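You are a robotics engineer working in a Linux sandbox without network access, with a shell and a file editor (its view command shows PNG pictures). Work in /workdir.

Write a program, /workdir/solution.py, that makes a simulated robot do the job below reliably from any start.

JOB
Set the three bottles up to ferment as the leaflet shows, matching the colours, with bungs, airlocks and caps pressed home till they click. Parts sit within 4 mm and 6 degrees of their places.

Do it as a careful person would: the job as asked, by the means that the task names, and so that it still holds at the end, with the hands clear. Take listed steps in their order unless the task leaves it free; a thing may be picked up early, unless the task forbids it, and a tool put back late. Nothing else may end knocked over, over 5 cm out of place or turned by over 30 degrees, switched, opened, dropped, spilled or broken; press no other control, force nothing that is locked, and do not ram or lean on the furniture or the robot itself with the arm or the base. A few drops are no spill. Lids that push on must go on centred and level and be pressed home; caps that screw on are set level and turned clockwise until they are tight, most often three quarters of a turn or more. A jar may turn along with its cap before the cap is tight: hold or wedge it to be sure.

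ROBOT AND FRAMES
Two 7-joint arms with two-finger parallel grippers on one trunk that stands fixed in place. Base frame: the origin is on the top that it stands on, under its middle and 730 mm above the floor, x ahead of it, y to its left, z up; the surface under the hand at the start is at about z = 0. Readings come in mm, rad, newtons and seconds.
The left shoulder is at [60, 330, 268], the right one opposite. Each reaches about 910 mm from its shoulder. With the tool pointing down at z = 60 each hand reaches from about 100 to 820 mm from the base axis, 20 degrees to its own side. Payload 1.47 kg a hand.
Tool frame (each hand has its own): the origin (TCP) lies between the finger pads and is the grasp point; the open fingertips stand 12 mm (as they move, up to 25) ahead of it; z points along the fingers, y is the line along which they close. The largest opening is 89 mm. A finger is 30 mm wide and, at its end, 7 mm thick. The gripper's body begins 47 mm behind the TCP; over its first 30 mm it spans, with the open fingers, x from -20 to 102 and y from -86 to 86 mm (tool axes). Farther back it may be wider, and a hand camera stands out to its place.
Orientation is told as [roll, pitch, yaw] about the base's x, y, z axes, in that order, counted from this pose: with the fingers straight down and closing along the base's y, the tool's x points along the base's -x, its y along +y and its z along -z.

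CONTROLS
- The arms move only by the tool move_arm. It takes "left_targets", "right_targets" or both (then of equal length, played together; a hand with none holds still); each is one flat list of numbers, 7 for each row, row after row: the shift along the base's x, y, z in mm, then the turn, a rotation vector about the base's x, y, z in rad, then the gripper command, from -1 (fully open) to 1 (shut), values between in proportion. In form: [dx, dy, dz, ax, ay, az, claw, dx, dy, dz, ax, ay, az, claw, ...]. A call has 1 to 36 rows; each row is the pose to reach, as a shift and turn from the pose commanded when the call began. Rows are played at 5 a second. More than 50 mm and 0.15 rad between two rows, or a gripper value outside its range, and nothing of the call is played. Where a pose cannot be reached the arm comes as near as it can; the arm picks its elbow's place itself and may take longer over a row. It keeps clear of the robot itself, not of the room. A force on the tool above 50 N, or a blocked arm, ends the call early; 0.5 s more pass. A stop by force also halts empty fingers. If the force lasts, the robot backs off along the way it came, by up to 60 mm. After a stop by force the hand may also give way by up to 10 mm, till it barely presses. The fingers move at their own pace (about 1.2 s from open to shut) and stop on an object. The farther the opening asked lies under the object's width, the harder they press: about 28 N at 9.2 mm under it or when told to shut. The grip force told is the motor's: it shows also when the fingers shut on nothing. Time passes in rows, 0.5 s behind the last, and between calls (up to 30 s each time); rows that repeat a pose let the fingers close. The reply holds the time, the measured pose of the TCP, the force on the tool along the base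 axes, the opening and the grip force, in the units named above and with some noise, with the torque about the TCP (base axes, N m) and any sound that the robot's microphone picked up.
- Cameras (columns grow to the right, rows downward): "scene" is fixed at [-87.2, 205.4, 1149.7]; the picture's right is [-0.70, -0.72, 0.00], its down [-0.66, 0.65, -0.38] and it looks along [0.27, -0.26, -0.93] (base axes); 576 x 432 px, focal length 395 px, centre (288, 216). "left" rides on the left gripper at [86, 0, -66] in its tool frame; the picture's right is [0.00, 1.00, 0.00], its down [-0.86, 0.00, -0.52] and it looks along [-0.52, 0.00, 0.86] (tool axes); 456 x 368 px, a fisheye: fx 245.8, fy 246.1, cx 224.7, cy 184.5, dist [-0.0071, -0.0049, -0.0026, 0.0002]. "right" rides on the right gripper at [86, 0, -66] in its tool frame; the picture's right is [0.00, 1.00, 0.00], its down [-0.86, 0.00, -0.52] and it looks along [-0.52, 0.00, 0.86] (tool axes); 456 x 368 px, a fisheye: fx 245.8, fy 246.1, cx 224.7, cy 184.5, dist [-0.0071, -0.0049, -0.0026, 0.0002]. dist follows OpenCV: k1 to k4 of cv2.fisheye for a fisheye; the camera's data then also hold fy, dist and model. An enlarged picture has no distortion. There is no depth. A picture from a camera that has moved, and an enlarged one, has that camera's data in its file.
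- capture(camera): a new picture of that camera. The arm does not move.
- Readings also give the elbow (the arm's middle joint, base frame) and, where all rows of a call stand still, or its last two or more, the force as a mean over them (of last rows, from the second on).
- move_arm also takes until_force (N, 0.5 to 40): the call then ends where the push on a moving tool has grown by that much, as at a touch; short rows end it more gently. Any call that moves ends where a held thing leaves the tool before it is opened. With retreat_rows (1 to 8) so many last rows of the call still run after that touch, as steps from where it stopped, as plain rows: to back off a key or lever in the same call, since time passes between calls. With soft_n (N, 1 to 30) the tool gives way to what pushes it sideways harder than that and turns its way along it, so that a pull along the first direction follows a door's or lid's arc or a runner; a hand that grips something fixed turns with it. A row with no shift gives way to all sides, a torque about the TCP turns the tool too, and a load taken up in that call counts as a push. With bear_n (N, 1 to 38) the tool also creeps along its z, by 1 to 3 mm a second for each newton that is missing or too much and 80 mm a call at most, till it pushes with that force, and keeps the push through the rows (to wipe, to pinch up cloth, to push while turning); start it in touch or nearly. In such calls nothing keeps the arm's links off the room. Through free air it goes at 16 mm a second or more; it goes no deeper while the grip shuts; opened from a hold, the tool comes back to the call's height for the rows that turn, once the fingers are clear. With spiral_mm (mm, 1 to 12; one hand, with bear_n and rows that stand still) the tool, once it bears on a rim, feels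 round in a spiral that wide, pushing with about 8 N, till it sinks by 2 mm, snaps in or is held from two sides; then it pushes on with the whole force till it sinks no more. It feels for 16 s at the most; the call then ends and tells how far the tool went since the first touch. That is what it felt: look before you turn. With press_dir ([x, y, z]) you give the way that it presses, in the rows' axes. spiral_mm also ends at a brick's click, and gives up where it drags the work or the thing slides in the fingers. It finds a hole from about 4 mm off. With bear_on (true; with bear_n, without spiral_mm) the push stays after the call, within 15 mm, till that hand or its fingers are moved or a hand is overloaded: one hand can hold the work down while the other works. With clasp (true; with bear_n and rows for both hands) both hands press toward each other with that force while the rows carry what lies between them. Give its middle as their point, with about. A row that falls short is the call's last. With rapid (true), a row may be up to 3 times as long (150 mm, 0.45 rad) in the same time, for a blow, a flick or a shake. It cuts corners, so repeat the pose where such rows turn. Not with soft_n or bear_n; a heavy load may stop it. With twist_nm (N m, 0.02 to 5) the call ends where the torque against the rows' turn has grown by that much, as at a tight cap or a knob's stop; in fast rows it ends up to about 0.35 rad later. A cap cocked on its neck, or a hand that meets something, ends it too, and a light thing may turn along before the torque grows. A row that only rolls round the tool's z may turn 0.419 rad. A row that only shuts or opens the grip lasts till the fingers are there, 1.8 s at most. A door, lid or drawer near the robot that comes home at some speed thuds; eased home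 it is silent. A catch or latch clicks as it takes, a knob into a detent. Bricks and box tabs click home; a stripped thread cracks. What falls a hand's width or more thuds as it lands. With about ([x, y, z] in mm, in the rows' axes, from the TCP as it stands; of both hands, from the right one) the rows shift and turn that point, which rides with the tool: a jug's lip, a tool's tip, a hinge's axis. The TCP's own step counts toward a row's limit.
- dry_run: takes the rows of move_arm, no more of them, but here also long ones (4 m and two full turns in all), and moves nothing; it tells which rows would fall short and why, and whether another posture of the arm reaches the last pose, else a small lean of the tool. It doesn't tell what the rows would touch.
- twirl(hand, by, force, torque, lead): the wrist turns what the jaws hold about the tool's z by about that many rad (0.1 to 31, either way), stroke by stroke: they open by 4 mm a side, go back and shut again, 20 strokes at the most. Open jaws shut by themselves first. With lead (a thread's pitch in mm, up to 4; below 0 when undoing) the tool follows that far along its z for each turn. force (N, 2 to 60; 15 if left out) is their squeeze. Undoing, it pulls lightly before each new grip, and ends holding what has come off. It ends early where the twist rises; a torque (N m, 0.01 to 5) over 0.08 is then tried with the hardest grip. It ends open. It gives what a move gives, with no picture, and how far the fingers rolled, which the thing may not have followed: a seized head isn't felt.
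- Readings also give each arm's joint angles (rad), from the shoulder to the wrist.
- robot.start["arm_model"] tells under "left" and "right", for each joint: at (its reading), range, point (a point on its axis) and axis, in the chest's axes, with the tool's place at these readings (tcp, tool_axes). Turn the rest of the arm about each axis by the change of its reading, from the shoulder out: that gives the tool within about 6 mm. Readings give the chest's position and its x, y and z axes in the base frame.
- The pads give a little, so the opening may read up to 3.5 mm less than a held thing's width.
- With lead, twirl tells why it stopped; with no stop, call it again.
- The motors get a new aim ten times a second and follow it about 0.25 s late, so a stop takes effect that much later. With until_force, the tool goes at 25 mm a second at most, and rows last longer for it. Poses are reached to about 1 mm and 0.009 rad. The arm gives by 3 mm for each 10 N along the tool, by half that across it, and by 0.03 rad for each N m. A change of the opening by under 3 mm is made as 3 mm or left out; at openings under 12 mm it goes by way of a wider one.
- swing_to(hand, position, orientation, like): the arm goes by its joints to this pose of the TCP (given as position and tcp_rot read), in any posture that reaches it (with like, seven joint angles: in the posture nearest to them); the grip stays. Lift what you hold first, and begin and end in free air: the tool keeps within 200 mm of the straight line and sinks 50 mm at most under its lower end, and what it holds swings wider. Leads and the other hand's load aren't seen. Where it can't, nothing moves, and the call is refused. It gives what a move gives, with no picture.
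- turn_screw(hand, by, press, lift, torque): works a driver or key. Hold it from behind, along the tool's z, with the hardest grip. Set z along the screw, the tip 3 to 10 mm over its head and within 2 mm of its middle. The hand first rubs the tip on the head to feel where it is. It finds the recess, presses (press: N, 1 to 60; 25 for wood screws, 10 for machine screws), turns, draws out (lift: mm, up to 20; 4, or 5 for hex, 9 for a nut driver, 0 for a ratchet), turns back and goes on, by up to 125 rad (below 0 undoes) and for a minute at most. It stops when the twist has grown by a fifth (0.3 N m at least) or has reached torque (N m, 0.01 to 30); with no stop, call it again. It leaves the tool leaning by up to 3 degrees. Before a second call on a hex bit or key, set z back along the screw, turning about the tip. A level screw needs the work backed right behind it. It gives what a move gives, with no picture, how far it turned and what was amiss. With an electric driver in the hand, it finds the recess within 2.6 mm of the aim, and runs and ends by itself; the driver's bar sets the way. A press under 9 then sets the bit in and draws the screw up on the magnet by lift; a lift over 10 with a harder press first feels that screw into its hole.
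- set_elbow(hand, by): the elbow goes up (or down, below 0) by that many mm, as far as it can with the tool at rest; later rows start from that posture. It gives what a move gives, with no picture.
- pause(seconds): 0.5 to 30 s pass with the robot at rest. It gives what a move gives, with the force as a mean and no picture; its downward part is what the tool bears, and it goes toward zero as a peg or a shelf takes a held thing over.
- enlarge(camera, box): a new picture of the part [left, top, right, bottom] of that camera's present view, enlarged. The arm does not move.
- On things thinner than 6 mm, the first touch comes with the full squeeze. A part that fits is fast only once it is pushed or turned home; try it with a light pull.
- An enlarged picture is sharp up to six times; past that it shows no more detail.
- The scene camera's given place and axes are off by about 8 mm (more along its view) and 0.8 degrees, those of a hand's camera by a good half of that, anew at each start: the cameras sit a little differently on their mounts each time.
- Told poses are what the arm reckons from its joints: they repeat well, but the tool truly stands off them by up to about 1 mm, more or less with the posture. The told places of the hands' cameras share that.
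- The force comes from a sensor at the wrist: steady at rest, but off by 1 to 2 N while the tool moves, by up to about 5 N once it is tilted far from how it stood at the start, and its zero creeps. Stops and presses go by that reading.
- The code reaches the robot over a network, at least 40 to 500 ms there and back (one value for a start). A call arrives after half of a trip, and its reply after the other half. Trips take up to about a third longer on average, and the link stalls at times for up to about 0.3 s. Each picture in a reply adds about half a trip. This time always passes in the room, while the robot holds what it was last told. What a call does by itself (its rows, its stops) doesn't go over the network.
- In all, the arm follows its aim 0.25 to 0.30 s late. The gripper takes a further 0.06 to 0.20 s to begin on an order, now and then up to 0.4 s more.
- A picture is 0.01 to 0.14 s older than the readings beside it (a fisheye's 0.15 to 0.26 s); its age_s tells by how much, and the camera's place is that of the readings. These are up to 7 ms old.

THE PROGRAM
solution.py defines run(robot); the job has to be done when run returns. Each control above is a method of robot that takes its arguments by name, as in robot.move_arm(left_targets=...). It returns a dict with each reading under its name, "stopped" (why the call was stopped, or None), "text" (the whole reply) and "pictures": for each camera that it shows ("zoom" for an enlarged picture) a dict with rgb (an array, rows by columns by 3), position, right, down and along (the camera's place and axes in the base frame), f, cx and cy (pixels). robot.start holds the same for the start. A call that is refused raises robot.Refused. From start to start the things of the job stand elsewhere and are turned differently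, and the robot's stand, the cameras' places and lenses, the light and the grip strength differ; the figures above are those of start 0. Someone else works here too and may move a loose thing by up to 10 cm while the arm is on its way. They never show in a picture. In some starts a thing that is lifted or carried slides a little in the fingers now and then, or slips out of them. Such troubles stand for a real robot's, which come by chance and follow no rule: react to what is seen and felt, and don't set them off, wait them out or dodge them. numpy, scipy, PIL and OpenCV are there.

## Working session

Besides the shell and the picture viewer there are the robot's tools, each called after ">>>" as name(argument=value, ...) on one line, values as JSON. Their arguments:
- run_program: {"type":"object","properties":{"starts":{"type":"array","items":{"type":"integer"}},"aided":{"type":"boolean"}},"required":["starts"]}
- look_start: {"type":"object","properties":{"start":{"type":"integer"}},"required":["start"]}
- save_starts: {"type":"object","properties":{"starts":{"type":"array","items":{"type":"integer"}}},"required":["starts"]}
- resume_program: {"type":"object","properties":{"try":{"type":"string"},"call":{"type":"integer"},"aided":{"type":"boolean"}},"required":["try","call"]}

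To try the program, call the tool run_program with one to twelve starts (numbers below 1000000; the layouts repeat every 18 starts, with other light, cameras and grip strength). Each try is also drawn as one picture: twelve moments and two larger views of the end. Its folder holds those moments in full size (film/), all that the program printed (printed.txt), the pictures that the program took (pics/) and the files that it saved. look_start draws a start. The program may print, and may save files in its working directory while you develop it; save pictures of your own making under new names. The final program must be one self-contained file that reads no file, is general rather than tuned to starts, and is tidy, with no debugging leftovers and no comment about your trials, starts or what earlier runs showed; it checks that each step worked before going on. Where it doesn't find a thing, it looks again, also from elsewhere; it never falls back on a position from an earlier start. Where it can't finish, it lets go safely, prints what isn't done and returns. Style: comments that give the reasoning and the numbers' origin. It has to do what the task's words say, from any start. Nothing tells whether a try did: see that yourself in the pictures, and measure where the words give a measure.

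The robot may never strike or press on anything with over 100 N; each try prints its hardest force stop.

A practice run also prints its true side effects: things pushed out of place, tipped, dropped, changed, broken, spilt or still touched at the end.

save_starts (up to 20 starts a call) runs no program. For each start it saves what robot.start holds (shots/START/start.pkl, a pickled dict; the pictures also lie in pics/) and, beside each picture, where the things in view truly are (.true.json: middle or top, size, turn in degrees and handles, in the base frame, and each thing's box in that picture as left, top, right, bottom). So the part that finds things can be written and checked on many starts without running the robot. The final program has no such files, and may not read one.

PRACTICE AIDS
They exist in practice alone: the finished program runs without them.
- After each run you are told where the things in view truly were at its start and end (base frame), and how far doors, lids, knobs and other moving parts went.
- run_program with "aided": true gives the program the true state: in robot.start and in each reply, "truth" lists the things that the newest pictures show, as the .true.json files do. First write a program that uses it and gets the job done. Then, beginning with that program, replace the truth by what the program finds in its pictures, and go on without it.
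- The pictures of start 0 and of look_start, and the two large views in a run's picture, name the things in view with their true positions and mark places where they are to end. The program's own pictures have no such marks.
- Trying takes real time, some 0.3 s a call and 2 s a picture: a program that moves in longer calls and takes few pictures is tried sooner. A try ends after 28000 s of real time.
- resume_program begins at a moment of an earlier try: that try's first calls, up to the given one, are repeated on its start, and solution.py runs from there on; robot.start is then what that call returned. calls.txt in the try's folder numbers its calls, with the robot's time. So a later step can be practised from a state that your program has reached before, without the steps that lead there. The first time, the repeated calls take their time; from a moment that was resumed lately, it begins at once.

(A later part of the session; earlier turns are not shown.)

```bash
cd /workdir; cat src/e_world.py src/f_find.py
```

```text
# ---------------------------------------------------------------------------- clearance

# Room beyond the margins of the balls: what a swing needs, as its path is only known to a
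# few mm, what it should have, and beyond what more is of no use.
ENOUGH, AMPLE, ROOMY = 6.0, 15.0, 30.0
JOINT_WEIGHTS = np.array([1, 1, 1, 0.8, 0.5, 0.5, 0.25])  # by how far each joint moves the hand


@dataclass
class Box:
    centre: np.ndarray
    half: tuple
    axes: np.ndarray = field(default_factory=lambda: np.eye(3))

    def distance(self, points):
        out = np.abs((points - self.centre) @ self.axes) - self.half
        deepest = np.maximum(np.maximum(out[..., 0], out[..., 1]), out[..., 2])
        return length(np.maximum(out, 0)) + np.minimum(deepest, 0)


@dataclass
class Drum:
    """A cylinder, or with a bore a tube."""
    centre: np.ndarray
    axis: np.ndarray
    radius: float
    half: float
    bore: float = -np.inf

    def distance(self, points):
        offset = points - self.centre
        along = offset @ self.axis
        out = np.sqrt(np.maximum(length(offset) ** 2 - along ** 2, 0))
        out, along = np.maximum(out - self.radius, self.bore - out), np.abs(along) - self.half
        return np.where((out > 0) & (along > 0), np.sqrt(out ** 2 + along ** 2), np.maximum(out, along))


@dataclass
class Ball:
    centre: np.ndarray
    radius: float

    def distance(self, points):
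        return length(points - self.centre) - self.radius


def column(place, radius, low, high, bore=-np.inf):
    return Drum(np.array([place[0], place[1], (low + high) / 2]), UP, radius, (high - low) / 2, bore)


def slab(top):
    """Everything under a height."""
    return Box(UP * (top - 500), (5000, 5000, 500))


def drums_of(parts):
    return [Drum(part.at((low + high) / 2), part.axis, radius, (high - low) / 2)
            for part in parts for radius, low, high in part.kind.drums]


def clearance(balls, obstacles):
    """For each pose of an array (pose, ball, 5), the least room beyond the wanted margins."""
    room = np.full(len(balls), ROOMY)
    for first in range(0, balls.shape[1], 26):  # neighbours are ruled out together
        bunch = balls[:, first:first + 26]
        centres, need = bunch[..., :3], bunch[..., 3] + bunch[..., 4]
        middle = centres.mean(1)
        extent = (length(centres - middle[:, None]) + need).max(1)
        for obstacle in obstacles:
            near = obstacle.distance(middle) - extent < room
            if near.any():
                room[near] = np.minimum(room[near],
                                        (obstacle.distance(centres[near]) - need[near]).min(1))
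    return room


def robot_obstacles(arm, other, posture):
    """What of the robot is in an arm's way: mast, feet, and the other arm in this posture."""
    out = [Box(np.array([-30, 0, 75]), (75, 50, 75)), Box(np.array([-75, 0, 450]), (75, 40, 450))]
    for foot in (arm.chain.foot, other.chain.foot):
        out += [column(foot, 64, 0, 12), column(foot, 53, 0, 315)]
    hand = carried(np.array([(0, 0, -30, 90, 0), (70, 0, -75, 45, 0), (0, 0, -130, 65, 0),
                             (0, 0, -210, 50, 0)]), *other.chain.forward(posture[None])[:2])
    links = other.chain.link_balls(posture[None])
    return out + [Ball(ball[:3], ball[3] + 10) for ball in np.hstack([hand, links])[0]]


def arm_balls(chain, q, balls):
    """The hand, given as balls, and the links at some postures: (posture, ball, 5)."""
    position, axes, _, _ = chain.forward(q)
    links = chain.link_balls(q)[:, 9:]  # from the elbow on: the rest rises from the foot
    return np.hstack([carried(balls, position, axes), links])


def polar_of(chain, q):
    """A posture as radius, bearing, height, heading against the bearing, and tilt."""
    position, axes = (a[0] for a in chain.forward(q[None])[:2])
    offset = position - chain.foot
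    heading, tilt = heading_and_tilt(axes)
    bearing = heading_of(offset)
    return np.array([np.hypot(*offset[:2]), bearing, offset[2], wrap(heading - bearing), tilt])


def solve_polar(chain, rows):
    radius, bearing, height, heading, tilt = np.atleast_2d(rows).T
    position = chain.foot + level(bearing) * radius[:, None] + np.outer(height, UP)
    return chain.solve(position, tool_axes(bearing + heading, tilt))


class Journey:
    """The search for postures that take an arm to a goal posture clear of obstacles."""

    def __init__(self, arm, goal, obstacles):
        self.chain, self.load, self.start, self.goal = arm.chain, arm.load, arm.posture, goal
        self.liquid = arm.load is not None and arm.load.kind.family == "bottle"
        self.balls = hand_balls(max(arm.opening, arm.asked_opening))
        if arm.load:
            self.balls = np.vstack([self.balls, arm.load.balls(5)])
        ends = np.array([self.start, goal])
        self.polar = [polar_of(self.chain, q) for q in ends]
        self.poses = list(zip(*self.chain.forward(ends)[:2]))
        at_ends = arm_balls(self.chain, ends, self.balls)
        rooms = [(obstacle, clearance(at_ends, [obstacle])) for obstacle in obstacles]
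        self.near = [(obstacle, room) for obstacle, room in rooms if room.min() < AMPLE + 2]
        self.far = [obstacle for obstacle, room in rooms if room.min() >= AMPLE + 2]

    def room(self, *stops):
        """The least room on the swings through these postures.

        A thing that is near at an end doesn't count while it recedes by 1 in 10 from there.
        """
        passed = np.vstack([np.linspace(a, b, int(np.abs(b - a).max() / 0.05) + 2)
                            for a, b in zip(stops, stops[1:])])
        position, axes, _, _ = self.chain.forward(passed)
        if self.liquid and (axes @ self.load.axis)[:, 2].min() < np.cos(20 * DEGREE):
            return -np.inf
        away = np.array([length((position - there)[:, :2]) + 100 * length(turn_between(its, axes))
                         for there, its in self.poses])
        swept = arm_balls(self.chain, passed, self.balls)
        least = clearance(swept, self.far).min()
        for obstacle, at_ends in self.near:
            room = clearance(swept, [obstacle])
            least = room[room < (at_ends[:, None] - 2 + 0.1 * away).min(0)].min(initial=least)
        return least

    def plain_ways(self):
        """Ways round the arm's own foot, ever higher and nearer to it.

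        The heading never passes 180 degrees against the bearing, where the last joint ends.
        """
        ways = [[]]
        for height, farthest in ((0, 900), (330, 560), (400, 520), (470, 470), (540, 400)):
            for keep in (1,) if self.liquid else (1, 0):
                raised = [np.array([np.clip(r, 240, farthest), bearing, max(z, height),
                                    np.clip(heading, -2.6, 2.6), tilt * keep])
                          for r, bearing, z, heading, tilt in self.polar]
                ways += [raised[:1], raised[1:], raised]
        for way in ways:
            rows = []
            for a, b in zip(self.polar[:1] + way, way + self.polar[1:]):
                # Short legs stay near the straight line, and keep a bottle in a tilted hand level.
                rolls = abs(b[3] - a[3]) * (self.liquid and max(abs(a[4]), abs(b[4])) > 0.1)
                legs = int(max(abs(b[1] - a[1]) / 0.9, rolls / 0.8)) + 1
                rows += list(np.linspace(a, b, legs + 1)[1:])
            stops, valid = solve_polar(self.chain, rows)
            if valid[:-1].all():
                yield [*stops[:-1], self.goal]

    def winding_way(self, count=900):
        """Grow a tree from each end toward random postures till the two meet (RRT-connect)."""
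        random = np.random.default_rng(0)
        shares = np.clip(random.uniform(-0.7, 1.7, (count, 5)), 0, 1)
        shares[::2] = shares[::2, :1]
        spread = np.array([90, 0.2, 0, 0.4, 0 if self.liquid else 0.15])
        rows = (self.polar[0] + shares * (self.polar[1] - self.polar[0])
                + random.uniform(0, 1, (count, 1)) * random.normal(0, spread, (count, 5)))
        rows[:, 2] += random.uniform(0, 1, count) * np.maximum(480 - rows[:, 2], 60)
        aims, valid = solve_polar(self.chain, rows)
        trees = [[[self.start]], [[self.goal]]]  # each branch is its postures from the root on
        for turn_number, aim in enumerate(aims[valid]):
            for tree in trees[::1 if turn_number % 2 else -1]:
                branch = min(tree, key=lambda branch: length((branch[-1] - aim) * JOINT_WEIGHTS))
                steps = int(np.abs((aim - branch[-1]) * JOINT_WEIGHTS).max() / 0.15) + 1
                grown = len(tree)
                for q in np.linspace(branch[-1], aim, steps + 1)[1:]:
                    if self.room(branch[-1], q) < ENOUGH:
                        break
                    branch = branch + [q]
                    tree.append(branch)
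                if len(tree) == grown:
                    break
                aim = branch[-1]
                if all(np.allclose(other[-1][-1], aim) for other in trees):
                    return self.shortened(trees[0][-1] + trees[1][-1][::-1])
        return None

    def shortened(self, stops):
        """The way without its start, and without the stops that one swing can pass over."""
        way = stops[:1]
        while len(stops) > 1:
            reach = next((k for k in range(len(stops) - 1, 1, -1)
                          if abs(stops[k][0] - stops[0][0]) < 0.9
                          and self.room(stops[0], stops[k]) >= ENOUGH), 1)
            stops = stops[reach:]
            way.append(stops[0])
        return way[1:]

    def way(self):
        """The first plain way with ample room, else the best with enough, else a winding one."""
        best, best_room = None, ENOUGH
        for stops in self.plain_ways():
            room = self.room(self.start, *stops)
            if room >= AMPLE:
                return stops
            if room > best_room:
                best, best_room = stops, room
        return best or self.winding_way()


# ---------------------------------------------------------------------------- finding

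CELL = 3.0  # of the plan views, which cover all of the top that a hand can reach
PLAN_X, PLAN_Y = np.arange(-30, 800, CELL), np.arange(-780, 810, CELL)


def plane(xs, ys, height):
    x, y = np.meshgrid(xs, ys, indexing="ij")
    return np.dstack([x, y, np.full(x.shape, float(height))])


def stencil(reach, height=0):
    """The points of a square patch of a plan view round (0, 0)."""
    offsets = np.arange(-int(reach / CELL), int(reach / CELL) + 1) * CELL
    return plane(offsets, offsets, height)


def mean_under(image, mask):
    return cv2.filter2D(image, -1, np.float32(mask / mask.sum()))


def best_cell(score, height=0.0):
    i, j = np.unravel_index(score.argmax(), score.shape)
    return score[i, j], np.array([PLAN_X[i], PLAN_Y[j], height])


class Plans:
    """Plan views: the mean of a cue over all pictures at each point of a level plane.

    A point inside a thing has the thing's colour from every side; a point that only lies
    before or behind it in one picture has not. Pixels of known things have no say.
    """

    def __init__(self, views):
        self.views, self.sights, self.maps = views, {}, {}

    def __call__(self, cue, height):
        height = 4 * round(height / 4)
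        if height not in self.sights:
            points, self.sights[height] = plane(PLAN_X, PLAN_Y, height), []
            for view in self.views:
                # Beyond 55 degrees from the vertical too much stands in the way.
                steep = np.linalg.norm((points - view.eye)[..., :2], axis=2) < 1.4 * view.eye[2]
                pixels = view.project(points[steep])
                shown = view.shows(points[steep], pixels, 1000)
                steep[steep] = shown
                self.sights[height].append((steep, np.float16(pixels[shown])))
        if (cue, height) not in self.maps:
            total, count = np.zeros((2, len(PLAN_X), len(PLAN_Y)), np.float32)
            for view, (shown, pixels) in zip(self.views, self.sights[height]):
                total[shown] += sample(view.cue(cue), pixels)
                count += shown
            self.maps[cue, height] = total / (count + 0.3)
        return self.maps[cue, height]


def find_rings(plans):
    """The three rings, as the best row of their colours at the tray's pitch."""
    band = np.abs(np.linalg.norm(stencil(45), axis=2) - 35) < 5
    purple, yellow, green = (mean_under(plans(colour, TRAY_TOP + 20), band) for colour in COLOURS)
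    rows = []
    for step in level(np.arange(0, 360, 2) * DEGREE) * RING_PITCH:
        cells = np.round(step[:2] / CELL).astype(int)
        row = np.roll(purple, cells, (0, 1)) * yellow * np.roll(green, -cells, (0, 1))
        rows.append((*best_cell(row, TRAY_TOP + 1), step))
    score, middle, step = max(rows, key=lambda row: row[0])
    if score < 0.1 ** 3:
        raise Mishap("the tray's rings are not to be seen")
    return [Part(kind, middle + step * k) for kind, k in zip(RINGS, (-1, 0, 1))]


def find_rectangle(image, half, headings, counted, allowed=1):
    """Middle and axes of the rectangle whose border stands out best in a plan view."""
    points, found = stencil(np.hypot(*half) + 15), []
    for heading in headings * DEGREE:
        axes = turn(UP * heading)
        distance = Box(np.zeros(3), (*half, 100), axes).distance(points)
        border = (np.abs(distance) < 12) & counted(points @ axes)
        score = mean_under(image, border & (distance < 0)) - mean_under(image, border & (distance > 0))
        found.append((*best_cell(score * allowed), axes))
    return max(found, key=lambda f: f[0])


class Bench:
    """What stands fixed: the top with its walls, the tray, the rack and the leaflet."""

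    def __init__(self, rings, feet):
        self.rings, self.feet = rings, feet
        self.middle = rings[1].origin * [1, 1, 0]
        self.axes = turn(UP * (heading_of(rings[0].origin - rings[2].origin) - np.pi / 2))
        self.socket = Part(SOCKET, self.on_tray(0, -171, SOCKET_TOP))
        self.tray = Box(self.on_tray(0, -16, 9), (55, 180, 9), self.axes)
        # The tray is screwed to the top, whose far edge meets a wall; a second wall stands
        # 170 beyond its right edge.
        self.top = Box(self.middle + [-45, 0, 0], (445, 700, 500))
        self.walls = [Box(self.middle + [900, 0, 0], (500, 3000, 3000)),
                      Box(self.middle + [0, -1370, 0], (3000, 500, 3000))]
        self.rack, self.pegs, self.leaflet = None, [], []

    def on_tray(self, *offset):
        return self.middle + self.axes @ offset

    def find_leaflet(self, plans):
        """An A3 board that leans back by 30 degrees on a base 193 deep; its foot shows."""
        ahead = plane(PLAN_X, PLAN_Y, 0)[..., 0] - self.middle[0]
        score, middle, axes = find_rectangle(plans("light", 8), (96, 210), np.arange(-30, 31, 1.5),
                                             lambda points: points[..., 0] < -60,
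                                             (ahead > 165) & (ahead < 340))
        if score < 0.15:
            raise Mishap("the leaflet is not to be seen")
        lean = turn([0, 30 * DEGREE, 0])
        board = Part(LEAFLET, middle + axes @ [-96, 0, 7], axes @ lean[:, 2])
        board, _ = fit(board, plans.views, (8, 15, 0), (0, 0, 0.03), (24, 16, 8, 4, 2))
        axes = turn(UP * heading_of(board.axis))
        middle = board.origin + axes @ [96, 0, -7]
        self.leaflet = [Box(board.middle + axes @ lean @ [3, 0, 0], (4, 211, 150), axes @ lean),
                        Box(middle + UP * 4, (97, 211, 4), axes),
                        Box(middle + axes @ [45, 0, 100], (50, 200, 100), axes)]
        return score

    def find_rack(self, plans):
        """A board 220 by 70 by 12 with four pegs, 26 wide and 38 high, at a pitch of 55."""
        image = plans("wood", 12) * (self.tray.distance(plane(PLAN_X, PLAN_Y, 12)) > 3)
        score, middle, axes = find_rectangle(image, (35, 110), np.arange(-90, 90, 2),
                                             lambda points: True)
        if score < 0.25:
            raise Mishap("the rack is not to be seen")
        self.rack = Box(middle + UP * 6, (36, 111, 6), axes)
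        self.pegs = [middle + axes[:, 1] * y + UP * 12 for y in (-90, -30, 30, 90)]
        return score

    def free(self, points):
        """Which points of the top a loose part's middle can be over.

        Behind the arms' white feet nothing can be seen or reached.
        """
        taken = [self.leaflet[1], Box(np.array([-30, 0, 0]), (60, 40, 9)),
                 *(column(foot, 62, -9, 9) for foot in self.feet),
                 *(Box(foot - [100, 0, 0], (100, 75, 9)) for foot in self.feet)]
        clear = np.all([thing.distance(points) > 8 for thing in taken], 0)
        return clear & (self.top.distance(points) < -15)

    def floor(self, point):
        """The height of what a thing at this place would stand on."""
        for board in (self.tray, self.rack):
            if board.distance(np.append(point[:2], board.centre[2])) < 0:
                return 2 * board.centre[2]
        return 0.0

    def obstacles(self):
        return [slab(0), *self.walls, *self.leaflet, self.tray, self.rack,
                *drums_of([self.socket]),
                *(column(ring.origin, 38, 0, TRAY_TOP + 26, 32) for ring in self.rings),
                *(column(peg, 14, 0, 38) for peg in self.pegs)]


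def resting(kind, axis, floor):
    """A part with this axis whose middle is over (0, 0) and that rests on this height."""
    shape = kind.shape
    height = shape.length / 2 if abs(axis[2]) > 0.5 else shape.radius
    return Part(kind, UP * (floor + height) - axis * shape.length / 2, axis)


def likeness(plans, part):
    """For each cell, how well the plan views show such a part there, and bare ground round it."""
    low, high = part.kind.showy
    showy = [replace(drum) for drum, (_, start, end) in zip(drums_of([part]), part.kind.drums)
             if start < high and end > low]
    heights = {round(part.at(low + share * (high - low))[2]) for share in (0.25, 0.5, 0.75)}
    scores = []
    for height in heights:
        points = stencil(part.kind.shape.radius + abs(part.axis[:2]).max() * 80 + 15, height)
        distance = np.min([drum.distance(points) for drum in showy], 0)
        image = plans(part.kind.cue, height)
        scores.append(mean_under(image, distance < max(-2.5, distance.min() + 1))
                      - 0.7 * mean_under(image, (distance > 5) & (distance < 13)))
    return np.mean(scores, 0)


def measure(part, views, bench, reaches=(4, 2, 1)):
    """Fit a roughly known part. Gives it, and the share of its outline that is seen.

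    A picture tells a distance poorly, so a lying part counts as flat on its ground unless
    it fits clearly better leaning on something.
    """
    cue = "clear" if part.kind is AIRLOCK else None  # on bare ground, its outermost edge counts
    if stands(part):
        return fit(part, views, (5, 5, 0.3), 0, reaches, cue)
    flat = resting(part.kind, unit(part.axis * [1, 1, 0]), bench.floor(part.middle))
    flat = flat.moved(part.middle * [1, 1, 0])
    flat, support = fit(flat, views, (5, 5, 0.3), (0, 0, 0.2), reaches, cue)
    leaning, better = fit(part, views, (5, 5, 3), (0.1, 0.1, 0.2), reaches, cue)
    ground = min(bench.floor(leaning.at(end)) for end in (0, part.kind.shape.length))
    if better > support + 0.08 and leaning.heights[0] > ground - 3:
        return leaning, better
    return flat, support


def nearest_views(views, part, count):
    """The views that show most of the part largest."""
    points = part.balls(0)[:, :3]

    def worth(view):
        shown = view.shows(points, view.project(points)).mean()
        return shown ** 2 * view.focal[0] / np.linalg.norm(view.eye - part.middle)
    return sorted(views, key=worth, reverse=True)[:count]


def resting_ways(kind):
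    """Groups of ways in which a part may rest; of each group the likeliest is tried at a place."""
    for floor in (0, 12) if kind is THERMOMETER else (0, TRAY_TOP):
        yield [resting(kind, UP, floor)]
        if kind.family in ("bung", "airlock"):
            yield [resting(kind, -UP, floor)]
        if kind.family != "bottle":
            headings = np.arange(0, 360, 10 if kind in SLENDER else 45) * DEGREE
            yield [resting(kind, axis, floor) for axis in level(headings)]


def find_parts(plans, bench, kind, count, known, missed):
    """Up to count parts of a kind, the surest first.

    The colour tells where to try, and the outline what is there. Less trust goes to a find
    like one that was missed before, when it was looked for from near.
    """
    groups = []
    for group in resting_ways(kind):
        scores = np.array([likeness(plans, part) for part in group])
        groups.append((group, scores.max(0), scores.argmax(0)))
    points = plane(PLAN_X, PLAN_Y, 0)
    free, found = bench.free(points), []
    for _ in range(count + 5):
        score, place = best_cell(np.max([scores for _, scores, _ in groups], 0) * free)
        if score < 0.15 or sum(trust > 0.55 for trust, _ in found) >= count:
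            break
        near, trials = free & (length(points - place) < 20), []
        for group, scores, which in groups:
            own_score, own_place = best_cell(scores * near)
            if own_score > 0.6 * score:
                trials.append(group[which.flat[(scores * near).argmax()]].moved(own_place))
        part, trust = recognise(trials, plans.views, bench, missed)
        REPORT(kind, score, trust, part)
        if not any(overlap(part, other) for other in [*known, *(part for _, part in found)]):
            found.append((trust, part))
            flat = part.moved(-UP * part.middle[2])
            free &= np.min([drum.distance(points) for drum in drums_of([flat])], 0) > 6
        free &= length(points - place) > 12
    found.sort(key=lambda f: -f[0])
    least = 0.2 if kind.rim == "glass" else 0.3  # from afar, much of a glass outline is lost
    return [part for trust, part in found[:count] if trust > least]


def REPORT(*a): pass


def confirm(part, views, bench, reaches):
    """Measure a part anew near its last place. Tells whether it is there."""
    found, support = measure(part, views, bench, reaches)
    if support > 0.4:
        part.take_pose(found)
    return support > 0.4


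def flipped(part):
    """The part the other way round; one that lies keeps its thickest stretch in place."""
    _, low, high = max(part.kind.drums, key=lambda drum: drum[0] * (drum[2] - drum[1]))
    origin = part.at(part.kind.shape.length if stands(part) else low + high)
    return replace(part, origin=origin, axis=-part.axis)


def looks_hollow(part, view):
    """Whether the top end of a float or cap is its open one; None if that is not in view.

    Beyond the even slope of glare, the light on a closed face varies by up to 6 %, and
    that in a bore by 13 % or more.
    """
    shape = part.kind.shape
    radius, angle = grid(np.linspace(0.2, 0.78, 8) * shape.radius, np.arange(0, 360, 15) * DEGREE)
    face = level(angle) * radius[:, None]
    points = part.at(shape.length) + face @ axes_round(part.axis).T
    pixels = view.project(points)
    shown = view.shows(points, pixels)
    if shown.mean() < 0.7 or unit(view.eye - points[0]) @ part.axis < 0.3:
        return None
    light, terms = sample(view.image, pixels[shown]).sum(1), face[shown] + UP
    rest = light - terms @ np.linalg.lstsq(terms, light, rcond=None)[0]
    REPORT('hollow', part, rest.std() / light.mean())
    return rest.std() > 0.09 * light.mean()


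def recognise(trials, views, bench, missed=()):
    """The best of some guesses at a part, measured, and the trust in it.

    A part that fits only fairly is also tried in the other ways in which it may rest, and a
    slender one further along its axis, where its flanks would fit just as well.
    """
    def rated(trial):
        part, support = measure(trial, nearest_views(views, trial, 5), bench)
        return part, support * plausibility(part, bench, missed)

    part, trust = max(map(rated, trials), key=lambda found: found[1])
    others = []
    if part.kind in SLENDER and not stands(part):
        others = [way.moved(way.axis * shift) for way in (part, flipped(part))
                  for shift in ((-20, -10, 0, 10, 20) if 0.2 < trust < 0.7 else (0,))]
    elif part.kind in (*BUNGS, *HOLLOW) and 0.2 < trust < 0.75:
        others = [resting(part.kind, axis, bench.floor(part.middle)).moved(part.middle * [1, 1, 0])
                  for axis in (UP, -UP, *level(np.arange(0, 360, 30) * DEGREE))]
    other, better = max(map(rated, others), key=lambda found: found[1], default=(None, 0))
    return (other, better) if better > trust + 0.03 else (part, trust)


def plausibility(part, bench, missed):
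    """Less than 1 for a part that would be in the air or in a board, or has fallen over.

    It is 0 off the free top, and for a slender part that would stand by itself.
    """
    floor = bench.floor(part.middle)
    unsupported = part.kind in SLENDER and part.axis[2] > 0.95 and floor == 0
    if unsupported or not bench.free(part.middle * [1, 1, 0]):
        return 0
    aloft = not -5 < part.heights[0] - floor < (20 if part.kind in SLENDER else 4)
    fallen = part.axis[2] < (-0.5 if part.kind is AIRLOCK else 0.9)
    misses = sum(other.kind is part.kind and length(other.middle - part.middle) < 12
                 and other.axis @ part.axis > 0.8 for other in missed)
    return (0.7 if aloft else 1) * (0.85 if fallen else 1) * 0.75 ** misses


def overlap(a, b):
    """Whether two parts lie in each other by more than the error of a first sight."""
    return clearance(a.balls(-9)[None], drums_of([b]))[0] < 0
```

```bash
cd /workdir; cat src/g_plan.py
```

```text
# ---------------------------------------------------------------------------- grasps

NOTCH = 15 * DEGREE  # the step of the headings and tilts that are tried
GAP = 4.5            # between a pad and the part, as the fingers pass it
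EASY, FAIR = 11, 15  # costs of a move: one beyond FAIR is worth a detour


@dataclass(eq=False)
class Hold:
    """A way to have a part between the pads."""
    part: Part      # in the tool frame
    contact: float  # the place on its axis that is gripped
    lean: float     # the tool's tilt while the part is upright, or at any time if held endwise
    width: float
    cost: float

    @property
    def endwise(self):
        return abs(self.part.axis[1]) > 0.5

    @property
    def blind(self):
        """Whether the camera is so near the part's axis that the part would hide its seat."""
        aside = length(np.cross(CAMERA - self.part.origin, self.part.axis))
        overhang = 9 if self.part.kind is CAP else 0  # only a cap is wider than its seat
        return aside < self.part.kind.shape.radius + 5 + overhang


@dataclass(eq=False)
class Stance:
    """A pose of the hand at a part, which it comes to and leaves straight from above."""
    hold: Hold
    heading: float
    rise: float
    posture: np.ndarray  # at the upper end
    cost: float

    def pose_at(self, part):
        position, axes = poses_at(part, [self.hold], np.array([self.heading]))
        return position[0], axes[0]


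@lru_cache(None)
def holds_of(kind, cramped):
    """Holds in which only the pads touch.

    For cramped places (1) there are also those near a pad's edge, and for the worst (2) the
    same with the tilts in between.
    """
    holds = []
    edges = product((0, -8, 8), (0, 3)) if cramped else [(0, 0)]
    grips = enumerate(kind.grips if cramped else kind.grips[:2])
    leans = (np.arange(-12, 12) + 0.5 * (cramped == 2)) * NOTCH
    for (aside, short), (rank, (radius, contact, past)), lean in product(edges, grips, leans):
        axis = np.array([np.sin(lean), 0, -np.cos(lean)])
        point = np.array([aside, 0, fingertip(2 * radius) - past + short])
        part = Part(kind, point - axis * contact, axis)
        if clearance(hand_balls(2 * radius + 3.2)[None], drums_of([part]))[0] >= 0:
            cost = 0.5 * rank + abs(aside) / 8 + short / 2 + 3 * (radius < 5)
            holds.append(Hold(part, contact, lean, 2 * radius, cost))
    if cramped == 1 and kind is AIRLOCK:  # one that lies along something is taken by its ends
        size = kind.shape.length
        for sign, aside, tilt in product((-1, 1), (0, -7, 7), np.arange(-2, 3) * NOTCH):
            origin = np.array([aside, -sign * size / 2, fingertip(size) - 7])
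            part = Part(kind, origin, np.array([0.0, sign, 0.0]))
            holds.append(Hold(part, size / 2, tilt, size, 5 + abs(aside) / 7))
    return holds


def stands(part):
    return abs(part.axis[2]) > np.cos(10 * DEGREE)


def poses_at(part, holds, headings):
    """The tool's poses that give these holds. A lying part sets the heading, but for its sign."""
    lean, sideways = np.array([(hold.lean, hold.part.axis[1]) for hold in holds]).T
    slope = 0.0 if part.axis[2] > 0 else np.pi
    if not stands(part):
        own = heading_of(part.axis)
        sign = np.where(np.cos(headings - own) > 0, 1, -1)
        headings = own + np.where(sideways, sideways * np.pi / 2, (sign < 0) * np.pi)
        slope = np.where(sideways, 0, sign * np.arccos(part.axis[2]))
    axes = tool_axes(headings, wrap(lean - slope))
    contact = np.array([hold.contact for hold in holds])[:, None]
    gripped = np.array([hold.part.at(hold.contact) for hold in holds])
    return part.at(contact) - (axes @ gripped[..., None])[..., 0], axes


def hand_room(position, axes, width, obstacles):
    """The room of the fingers over the top, of the fingers beside things, and of the rest.

    The first obstacle is the top. The tips reach lowest once they have closed.
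    """
    closed = carried(finger_balls(width), position, axes)
    fingers = np.hstack([closed, carried(finger_balls(width + 2 * GAP), position, axes)])
    return np.array([clearance(closed, obstacles[:1]), clearance(fingers, obstacles[1:]),
                     clearance(carried(HAND_BODY, position, axes), obstacles)])


def stances(arm, part, holds, obstacles, clear_height):
    """The best stance for each hold that the arm can take; the tips come from clear_height."""
    if stands(part):
        headings = np.arange(24) * NOTCH
        holds = [hold for hold in holds if -hold.part.axis[2] * part.axis[2] > 0.4]
    else:
        headings = heading_of(part.axis) + np.array([0, np.pi])
        holds = [hold for hold in holds if not hold.endwise or abs(part.axis[2]) < 0.15]
    if not holds:
        return {}
    index, heading = grid(np.arange(len(holds)), headings)
    position, axes = poses_at(part, [holds[i] for i in index], heading)
    tilt = np.abs(heading_and_tilt(axes)[1])
    width = np.array([hold.width for hold in holds])[index]
    rise = np.maximum(clear_height - position[:, 2] - axes[:, 2, 2] * 22 + 15 * np.sin(tilt), 30)
    # The wrist lies 258 behind the TCP and reaches 645 from the shoulder.
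    stretch = length(position - 258 * axes[..., 2] - arm.chain.shoulder)
    cost = np.where((tilt < 65 * DEGREE) & (stretch < 645), 2 * tilt ** 2 + 2 * tilt, np.inf)
    near = [obstacles[0]] + [o for o in obstacles[1:] if o.distance(part.middle) < 420]
    now = np.flatnonzero(cost < np.inf)
    floor, fingers, body = hand_room(position[now], axes[now], width[now], near)
    fits = (floor > 0.7) & (fingers > 0) & (body > 0)
    cost[now] += np.where(fits, 4 / (1 + np.abs(fingers)) + 12 / (3 + np.abs(body)), np.inf)
    now = np.flatnonzero(cost < np.inf)
    if not len(now):
        return {}
    upper, valid = arm.chain.solve(position[now] + np.outer(rise[now], UP), axes[now])
    q, room, strain, hand = upper, ROOMY, 0, finger_balls(width[now] + 2 * GAP)
    for share in (1, 0.6, 0.3, 0.1, 0):
        there = position[now] + np.outer(rise[now] * share, UP)
        q, reached = arm.chain.follow(q, there, axes[now])
        valid &= reached
        for balls in (HAND_BODY, hand) if share else ():
            valid &= clearance(carried(balls, there, axes[now]), near) >= 0
        room = np.minimum(room, clearance(arm.chain.link_balls(q)[:, 9:], obstacles))
        strain = np.maximum(strain, arm.chain.strain(q))
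    strain = strain + 0.1 * np.abs(upper - arm.posture).max(1)  # between equals, the nearest
    cost[now] += np.where(valid & (room > 0), 10 / (5 + np.abs(room)) + strain, np.inf)
    best = {}
    for i, posture in zip(now, upper):
        hold = holds[index[i]]
        if cost[i] < (best[hold].cost if hold in best else np.inf):
            best[hold] = Stance(hold, heading[i], rise[i], posture, cost[i])
    return best


@dataclass(eq=False)
class Move:
    """One part taken from where it is to a target."""
    arm: Arm
    part: Part
    target: Part
    pick: Stance
    place: Stance
    penalty: float = 0.0  # for moves like it that did not work

    def resembles(self, other):
        return (self.arm is other.arm and self.part.kind is other.part.kind
                and length(self.part.middle - other.part.middle) < 20
                and abs(self.pick.hold.lean - other.pick.hold.lean) < 1.5 * NOTCH
                and np.cos(self.pick.heading - other.pick.heading) > 0.8)

    @property
    def cost(self):
        """A seat is found best with an upright hand; an airlock that lay needs 45 degrees."""
        hold, usual = self.pick.hold, (45 if self.part.kind is AIRLOCK else 15) * DEGREE
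        to_seat = self.target.axis[2] > 0.9 and self.target.origin[2] >= TRAY_TOP
        slant = max(0, abs(hold.lean) - usual) / NOTCH * to_seat
        return hold.cost + self.pick.cost + self.place.cost + 3 * slant + self.penalty


def cheapest(moves):
    return min(filter(None, moves), key=lambda move: move.cost, default=None)


class Scene:
    """What is where, and which move is to be made next."""

    def __init__(self, arms, bench):
        self.arms, self.bench = arms, bench
        self.loose = []
        self.stacks = [[], [], [], []]  # in the three rings, and in the socket
        self.steps = [list(zip(kinds, range(3))) for kinds in
                      (BOTTLES, BUNGS, [AIRLOCK] * 3, [FLOAT] * 3, [CAP] * 3)] + [[(THERMOMETER, 3)]]
        self.failed = []  # moves that did not work, each with its penalty
        self.missed = []  # parts that were not where they had been seen
        self.memo = {}

    def undone(self):
        """The steps that are left, each as its kinds and their stacks."""
        left = [[(kind, i) for kind, i in step if all(p.kind is not kind for p in self.stacks[i])]
                for step in self.steps]
        return [step for step in left if step]

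    def unpressed(self):
        return [part for part in sum(self.stacks, [])
                if SEATS[part.kind.family].clicks and not part.pressed]

    def seat_of(self, i):
        """The thing that takes the next part of a stack."""
        below = [part for part in self.stacks[i] if part.kind is not FLOAT]
        return below[-1] if below else [*self.bench.rings, self.bench.socket][i]

    def target(self, kind, i, height=None):
        height = SEATS[kind.family].release if height is None else height
        return Part(kind, np.append(self.seat_of(i).origin[:2], height))

    def parts(self):
        return self.loose + sum(self.stacks, [])

    def parts_before(self, kind):
        """The stacks as they will be when a kind's last part is due."""
        parts = []
        for step in self.steps:
            parts += [self.target(k, i, SEATS[k.family].home) for k, i in step]
            if step[0][0].family == kind.family:
                return parts[:-len(step)] if len(step) == 1 else parts
        return parts

    def obstacles(self, arm, parts, other_posture=None):
        other = next(a for a in self.arms if a is not arm)
        posture = other.parked if other_posture is None else other_posture
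        return self.bench.obstacles() + drums_of(parts) + robot_obstacles(arm, other, posture)

    def stances(self, arm, part, cramped, parts, clear_height):
        key = (arm.name, part.kind, *part.origin, *part.axis, cramped, tuple(parts), clear_height)
        if key not in self.memo:
            self.memo[key] = stances(arm, part, holds_of(part.kind, cramped),
                                     self.obstacles(arm, parts), clear_height)
        return self.memo[key]

    def hover_height(self, part):
        """Where the tips wait till the place has been looked at: over any thing set there."""
        tallest = max(other.heights[1] for other in [part, *self.loose]
                      if other is part or other.kind is not THERMOMETER)
        return round(max(tallest + 25, part.heights[1] + 48, 100))

    def picks(self, arm, part, cramped, parts):
        return self.stances(arm, part, cramped, parts, self.hover_height(part))

    def can_pick(self, part, parts):
        parts = [other for other in parts if other is not part]
        return any(self.picks(arm, part, cramped, parts) for cramped in range(3) for arm in self.arms)

    def move(self, part, target, parts, entry=0.0):
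        """The best way to take a part to a target among these parts, or None."""
        parts = [other for other in parts if other is not part]
        clear_height = round(max(entry, target.heights[0] + 20) + 40 + target.kind.shape.length)
        moves = []
        for cramped, good_enough in enumerate((EASY, FAIR, np.inf)):
            for arm in self.arms:
                picks = self.picks(arm, part, cramped, parts)
                places = picks and self.stances(arm, target, cramped, parts, clear_height)
                moves += [Move(arm, part, target, picks[hold], places[hold])
                          for hold in picks if hold in places and not (entry and hold.blind)]
            for move in moves:
                move.penalty = sum(cost for other, cost in self.failed if move.resembles(other))
            if any(move.cost < good_enough for move in moves):
                break
        return cheapest(moves)

    def move_home(self, part, i, parts):
        return self.move(part, self.target(part.kind, i), parts, SEATS[part.kind.family].entry)

    def free_spots(self, part, near):
        """Places on the bare top with room for the hand, those near a point first."""
        x, y = grid(np.arange(170, 620, 25), np.arange(-520, 620, 25))
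        spots = np.column_stack([x, y, np.full(len(x), 25.0)])
        others = [other for other in self.loose if other is not part]
        room = np.min([o.distance(spots) for o in self.obstacles(self.arms[0], others)[1:]], 0)
        room = np.minimum(room, np.minimum(self.bench.tray.distance(spots) - 15,
                                           -self.bench.top.distance(spots) - 40))
        cost = np.linalg.norm(spots - near, axis=1) - 6 * np.minimum(room, 95)
        chosen = []
        for i in np.argsort(cost):
            if room[i] > 55 and all(np.linalg.norm(spots[i] - spot) > 70 for spot in chosen):
                chosen.append(spots[i])
        return [spot * [1, 1, 0] for spot in chosen[:10]]

    def rests(self, part, spot, turns):
        """The ways to put a part on a spot that leave so many quarter turns to be made."""
        if turns != 1 and part.kind not in SLENDER:
            return [resting(part.kind, UP if turns == 0 else -UP, 0).moved(spot)]
        foot = min((arm.chain.foot for arm in self.arms), key=lambda foot: length(foot - spot))
        return [resting(part.kind, level(heading_of(foot - spot) + twist), 0).moved(spot)
                for twist in (0, 0.9, -0.9)]  # the lower end points away from the arm

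    def move_aside(self, part, i):
        """A move to a free spot from which the part can be taken further, or None.

        A hand turns a part by a quarter turn at most. So one that has fallen over is first
        stood up, and one that stands on its head is first laid on its side.
        """
        present = [other for other in self.parts() if other is not part]
        if part.detours >= 5 or not self.can_pick(part, present):
            return None
        seat = self.seat_of(i).origin
        later = [other for other in self.parts_before(part.kind)
                 if other.kind is not part.kind or length((other.origin - seat)[:2]) > 30]
        later += [other for other in self.loose if other is not part]
        due = 0 if part.kind in SLENDER else round(angle_between(part.axis, UP) / (np.pi / 2))
        spots = self.free_spots(part, (part.middle + seat) / 2)
        for turns in range(max(due - 1, 0), due + 1):
            found = []
            for spot in spots:
                for rest in self.rests(part, spot, turns):
                    if not (first := self.move(part, rest, present)):
                        continue
                    if turns:
                        second = cheapest(self.move(rest, onward, present)
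                                          for onward in self.rests(part, spot, turns - 1))
                    else:
                        second = self.move_home(rest, i, later)
                    if second:
                        found.append((first.cost + second.cost, second.cost, first))
                if len(found) > 3 or any(onward < EASY for _, onward, _ in found):
                    break
            if found:
                return min(found, key=lambda f: f[0])[2]
        return None

    def stack_for(self, part):
        """The nearest stack that lacks such a part."""
        wanting = [i for step in self.undone() for kind, i in step if kind is part.kind]
        return min(wanting, key=lambda i: np.linalg.norm(self.seat_of(i).origin - part.origin))

    def in_the_way(self, part):
        """Whether a part lies on the tray, or the stacks would shut it in."""
        due = self.undone()[0][0][0].family
        if part.kind.family == due:
            return False
        if clearance(part.balls(3)[None], [replace(self.bench.tray, half=(36, 175, 100))])[0] < 0:
            return True
        return not self.can_pick(part, self.parts_before(part.kind))

    def next_move(self):
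        """The next move, and the stack that it leads to, which is None for a move aside."""
        step, self.memo = self.undone()[0], {}
        for part in self.loose:
            if not part.vetted and self.in_the_way(part):
                if move := self.move_aside(part, self.stack_for(part)):
                    return move, None
            part.vetted = True
        ready = [part for part in self.loose if any(part.kind is kind for kind, _ in step)]
        moves = {(part, i): self.move_home(part, i, self.parts())
                 for part in ready for kind, i in step if kind is part.kind}
        if not moves:
            self.missed.clear()  # one of those may have been right after all
            raise Mishap(f"no {step[0][0].name} is to be seen")
        # Share the parts out so that the fewest need a detour, and begin with the easiest.
        sharings = [[(part, i) for part, (_, i) in zip(order, step) if (part, i) in moves]
                    for order in permutations(ready + [None] * (len(step) - len(ready)), len(step))]

        def cost(pair):
            return moves[pair].cost if moves[pair] else 100
        pairs = sorted(min(sharings, key=lambda s: sum(cost(p) - 200 for p in s)), key=cost)
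        if cost(pairs[0]) < FAIR:
            return moves[pairs[0]], pairs[0][1]
        for part, i in pairs:
            if not part.detours and (move := self.move_aside(part, i)):
                return move, None
        if moves[pairs[0]]:
            return moves[pairs[0]], pairs[0][1]
        part, i = pairs[0]
        if move := self.move_aside(part, i):
            return move, None
        # Else its neighbours have to go, if the part can be had without them.
        neighbours = sorted((p for p in self.loose if p is not part and p.kind is not THERMOMETER),
                            key=lambda p: length(p.middle - part.middle))

        def can_be_had(gone):
            return self.can_pick(part, [other for other in self.parts() if other not in gone])
        for ranks in () if can_be_had([]) else ([0], [1], [2], [0, 1], [0, 1, 2]):
            gone = [neighbours[k] for k in ranks if k < len(neighbours)]
            for other in gone if can_be_had(gone) else ():
                if move := self.move_aside(other, self.stack_for(other)):
                    return move, None
        self.missed.append(part)  # what is out of reach may be no part at all
        raise Mishap(f"no way was found to fetch the {part.kind.name}")
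```

```bash
cd /workdir; cat src/h_look.py
```

```text
# ---------------------------------------------------------------------------- looking

# Poses round an arm's own foot as radius, bearing, height, heading and tilt (degrees), for
# the left arm; the right arm's are mirrored. The camera looks straight down at tilt 31 and
# back toward the foot at tilt 0. At 360 the hand clears everything on the top.
SURVEY = [(400, -60, 360, 0, 25), (340, -25, 370, 0, 31), (340, 5, 370, 0, 31),
          (330, 10, 370, 0, 0), (330, -20, 370, 0, 0), (350, -55, 370, 0, 0)]
OUTER_SURVEY = [(340, 40, 370, 0, 31), (330, 55, 370, 0, 0)]  # no wall stands on the left
ELSEWHERE = (40, -9, 0, 25, 0)
PARKED = {"left": (380, 60, 450, 0, 0), "right": (250, 35, 480, 0, 0)}
TUCKED = (250, 5, 480, 0, 0)  # for the right arm, while the wall's place is not known


def corners_round(parts, margin):
    """The corners of a box round each ball of these parts."""
    balls = np.vstack([part.balls(margin) for part in parts])
    signs = np.column_stack(grid([-1, 1], [-1, 1], [-1, 1]))
    return (balls[:, None, :3] + signs * (0.7 * balls[:, 3] + margin)[:, None, None]).reshape(-1, 3)


class Surveyor:
    """The two arms as carriers of cameras, and the scene that they have seen."""

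    def __init__(self, robot):
        self.link = Link(robot)
        self.arms = self.left, self.right = Arm(self.link, "left"), Arm(self.link, "right")
        for arm in self.arms:
            arm.parked = self.polar_posture(arm, PARKED[arm.name])
        self.scene = None
        # Till the top has been seen: anything up to the leaflet's height, and a near wall.
        self.feared = [slab(290), Box(np.array([0, -1060, 0]), (2000, 500, 2000))]

    def other(self, arm):
        return self.right if arm is self.left else self.left

    def obstacles(self, arm, without=None):
        other = self.other(arm)
        if self.scene is None:
            return self.feared + robot_obstacles(arm, other, other.posture)
        parts = [part for part in self.scene.parts() if part is not without]
        return self.scene.obstacles(arm, parts, other.posture)

    def polar_posture(self, arm, pose):
        mirror = 1 if arm is self.left else -1
        q, _ = solve_polar(arm.chain, np.multiply(pose, [1, mirror * DEGREE, 1, DEGREE, DEGREE]))
        return q[0]

    def hover(self, arm, point, height, heading):
        """Go over a point with the fingers down; the heading (degrees) counts from outward."""
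        offset = point - arm.chain.foot
        radius = np.clip(length(offset[:2]), 260, 560)
        q, _ = solve_polar(arm.chain, [radius, heading_of(offset), height, heading * DEGREE, 0])
        self.travel(arm, q[0])

    def travel(self, arm, goal):
        if np.abs(goal - arm.posture).max() < 0.05:
            return
        stops = Journey(arm, goal, self.obstacles(arm)).way()
        if stops is None and arm.position[2] < 300:  # nothing on the top overhangs
            arm.move(arm.position + UP * 80, until_force=8)
            stops = Journey(arm, goal, self.obstacles(arm)).way()
        if stops is None:
            raise Blocked(f"the {arm.name} arm has no clear way")
        for q in stops:
            arm.swing(q)

    def take_turn(self, arm, goal):
        """One arm at a time works over the top; the other waits at its side."""
        self.travel(self.other(arm), self.other(arm).parked)
        self.travel(arm, goal)

    def robot_balls(self):
        feet = [balls_on_line(foot + UP * 25, foot + UP * 280, 50, 6) + [(*foot, 64, 4)]
                for foot in (arm.chain.foot for arm in self.arms)]
        return np.vstack([self.left.balls(), self.right.balls(), *feet])

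    def capture(self, arm):
        arm.settle()
        picture = self.link.call("capture", camera=arm.name)["pictures"][arm.name]
        return View(picture, arm, self.robot_balls())

    def enlarge(self, arm, points):
        """An enlarged picture that takes in these points."""
        arm.settle()
        whole = View(arm.camera(), arm)
        pixels = whole.project(points)
        low = np.clip(np.floor(pixels.min(0)), 0, whole.size - 40)
        high = np.clip(np.ceil(pixels.max(0)), low + 40, whole.size)
        reply = self.link.call("enlarge", camera=arm.name, box=[int(v) for v in (*low, *high)])
        return View(reply["pictures"]["zoom"], arm, self.robot_balls())

    def sweep(self, arm, shift=0):
        """Pictures of an arm's half of the top; the shift gives other points of view."""
        views = []
        for pose in SURVEY + (OUTER_SURVEY if arm is self.left else []):
            self.travel(arm, self.polar_posture(arm, np.add(pose, np.multiply(shift, ELSEWHERE))))
            views.append(self.capture(arm))
        if arm.grey is None:
            arm.grey = top_grey(views)
        for view in views:
            view.screen([])
        return views

    def calibrate(self, arm, rings, far):
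        """Turn the hand over the nearest ring at two heights: only a true mount fits all views.

        Those from afar tell the camera's turn round the tool's axis, which the others cannot.
        """
        ring = min(rings, key=lambda ring: length(ring.origin - arm.chain.foot))
        whole, close = [], []
        for height, headings in ((330, (-120, 0, 120)), (200, (150, 50, -50, -150))):
            for heading in headings:
                self.hover(arm, ring.origin, height, heading)
                whole.append(self.capture(arm))
                close.append(self.enlarge(arm, corners_round([ring], 22)))
        arm.mount, miss = fit_mount(close + far, ring)
        if miss > 0.7:  # twice what a good fit leaves
            raise Mishap(f"the {arm.name} camera could not be calibrated")
        return whole

    def first_survey(self, shift):
        """Calibrate both cameras and find what stands fixed. Gives the pictures."""
        for arm in self.arms:
            arm.move(arm.position + UP * max(0, 380 - arm.position[2]))
        self.travel(self.right, self.polar_posture(self.right, TUCKED))
        views = self.sweep(self.left, shift)
        rings = find_rings(Plans(views))
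        # Over the tray nothing is taller than a bottle; the leaflet stands behind it.
        self.feared[:1] = [slab(160), Box(rings[1].origin + [430, 0, 0], (300, 2000, 270))]
        views += self.calibrate(self.left, rings, views)
        self.travel(self.left, self.left.parked)
        far = self.sweep(self.right, shift)
        views += far + self.calibrate(self.right, rings, far)
        for view in views:
            view.remount(view.arm.mount)
            view.screen([])
        plans = Plans(views)
        rings = [fit(ring, nearest_views(views, ring, 8), (5, 5, 0))[0] for ring in find_rings(plans)]
        bench = Bench(rings, [arm.chain.foot for arm in self.arms])
        bench.find_leaflet(plans)
        bench.find_rack(plans)
        self.scene = Scene(self.arms, bench)
        return views

    def survey(self, shift):
        """Look at the whole top, and take stock of the parts anew."""
        if self.scene is None:
            views = self.first_survey(shift)
        else:
            views = []
            for arm in self.arms:
                self.travel(self.other(arm), self.other(arm).parked)
                views += self.sweep(arm, shift)
        self.take_stock(views)
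        for part in self.scene.loose:
            self.tell_ends(part)

    def take_stock(self, views):
        """Find the parts that are still wanted."""
        scene, found = self.scene, []
        wanted = [kind for step in scene.undone() for kind, _ in step]
        placed = sum(scene.stacks, [])
        # Bottles come first, since they hide much; the rings have the colours of the wines.
        for kinds, alike in ((BOTTLES, scene.bench.rings),
                             ([*BUNGS, FLOAT, CAP, THERMOMETER, AIRLOCK], [])):
            for view in views:
                view.screen([part.balls(3) for part in placed + found + alike], scene.bench.leaflet)
            plans = Plans(views)
            for kind in kinds:
                if kind in wanted:
                    found += find_parts(plans, scene.bench, kind, wanted.count(kind),
                                        placed + found, scene.missed)
        scene.loose = found

    def view_end(self, part):
        """An enlarged picture of a lying part's top end, 30 degrees from overhead."""
        headings = heading_of(part.axis) + np.array([0, -30, 30]) * DEGREE
        position = (part.middle + 150 * part.axis) * [1, 1, 0] + UP * 340
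        for arm in sorted(self.arms, key=lambda arm: length(position - arm.chain.shoulder)):
            q, valid = arm.chain.solve(np.tile(position, (3, 1)), tool_axes(headings, 0))
            valid &= clearance(arm_balls(arm.chain, q, hand_balls(FULL_OPENING)),
                               self.scene.obstacles(arm, self.scene.parts())) > ENOUGH
            if valid.any() and length(position - arm.chain.shoulder) > 250:
                self.take_turn(arm, q[valid][0])
                return self.enlarge(arm, corners_round([part], 15))
        raise Blocked(f"no camera can look at the end of the {part.kind.name}")

    def tell_ends(self, part):
        """Find out which end of a lying float or cap is the open one."""
        for way in (part, flipped(part)) if part.kind in HOLLOW and not stands(part) else ():
            with suppress(Blocked):
                view = self.screened(self.view_end(way), part)
                way, trust = recognise([way], [view], self.scene.bench)
                if trust > 0.35 and (hollow := looks_hollow(way, view)) is not None:
                    part.take_pose(flipped(way) if hollow else way)
                    return

    def screened(self, view, part):
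        """The view, with all that may hide this part noted in it."""
        others = [other for other in self.scene.parts() if other is not part]
        others += [view.arm.carried()] if view.arm.load else []
        view.screen([other.balls(1) for other in others], self.scene.bench.leaflet)
        return view

    def miss(self, part):
        self.scene.missed.append(part)
        raise Mishap(f"the {part.kind.name} is not where it was")

    def review(self, arm):
        """Make sure that the loose parts near the hand are where they were seen.

        Gives the picture. A part that doesn't show well in it is looked at enlarged.
        """
        view, bench = self.capture(arm), self.scene.bench
        for part in self.scene.loose:
            points = part.balls(0)[:, :3]
            pixels = view.project(points)
            if (length((part.middle - arm.position)[:2]) < 230 and view.holds(pixels, 30).all()
                    and self.screened(view, part).shows(points, pixels).all()
                    and not confirm(part, [view], bench, (6, 3, 1.5))):
                close = self.screened(self.enlarge(arm, corners_round([part], 15)), part)
                if not confirm(part, [close], bench, (8, 4, 2)):
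                    self.miss(part)
        return view
```

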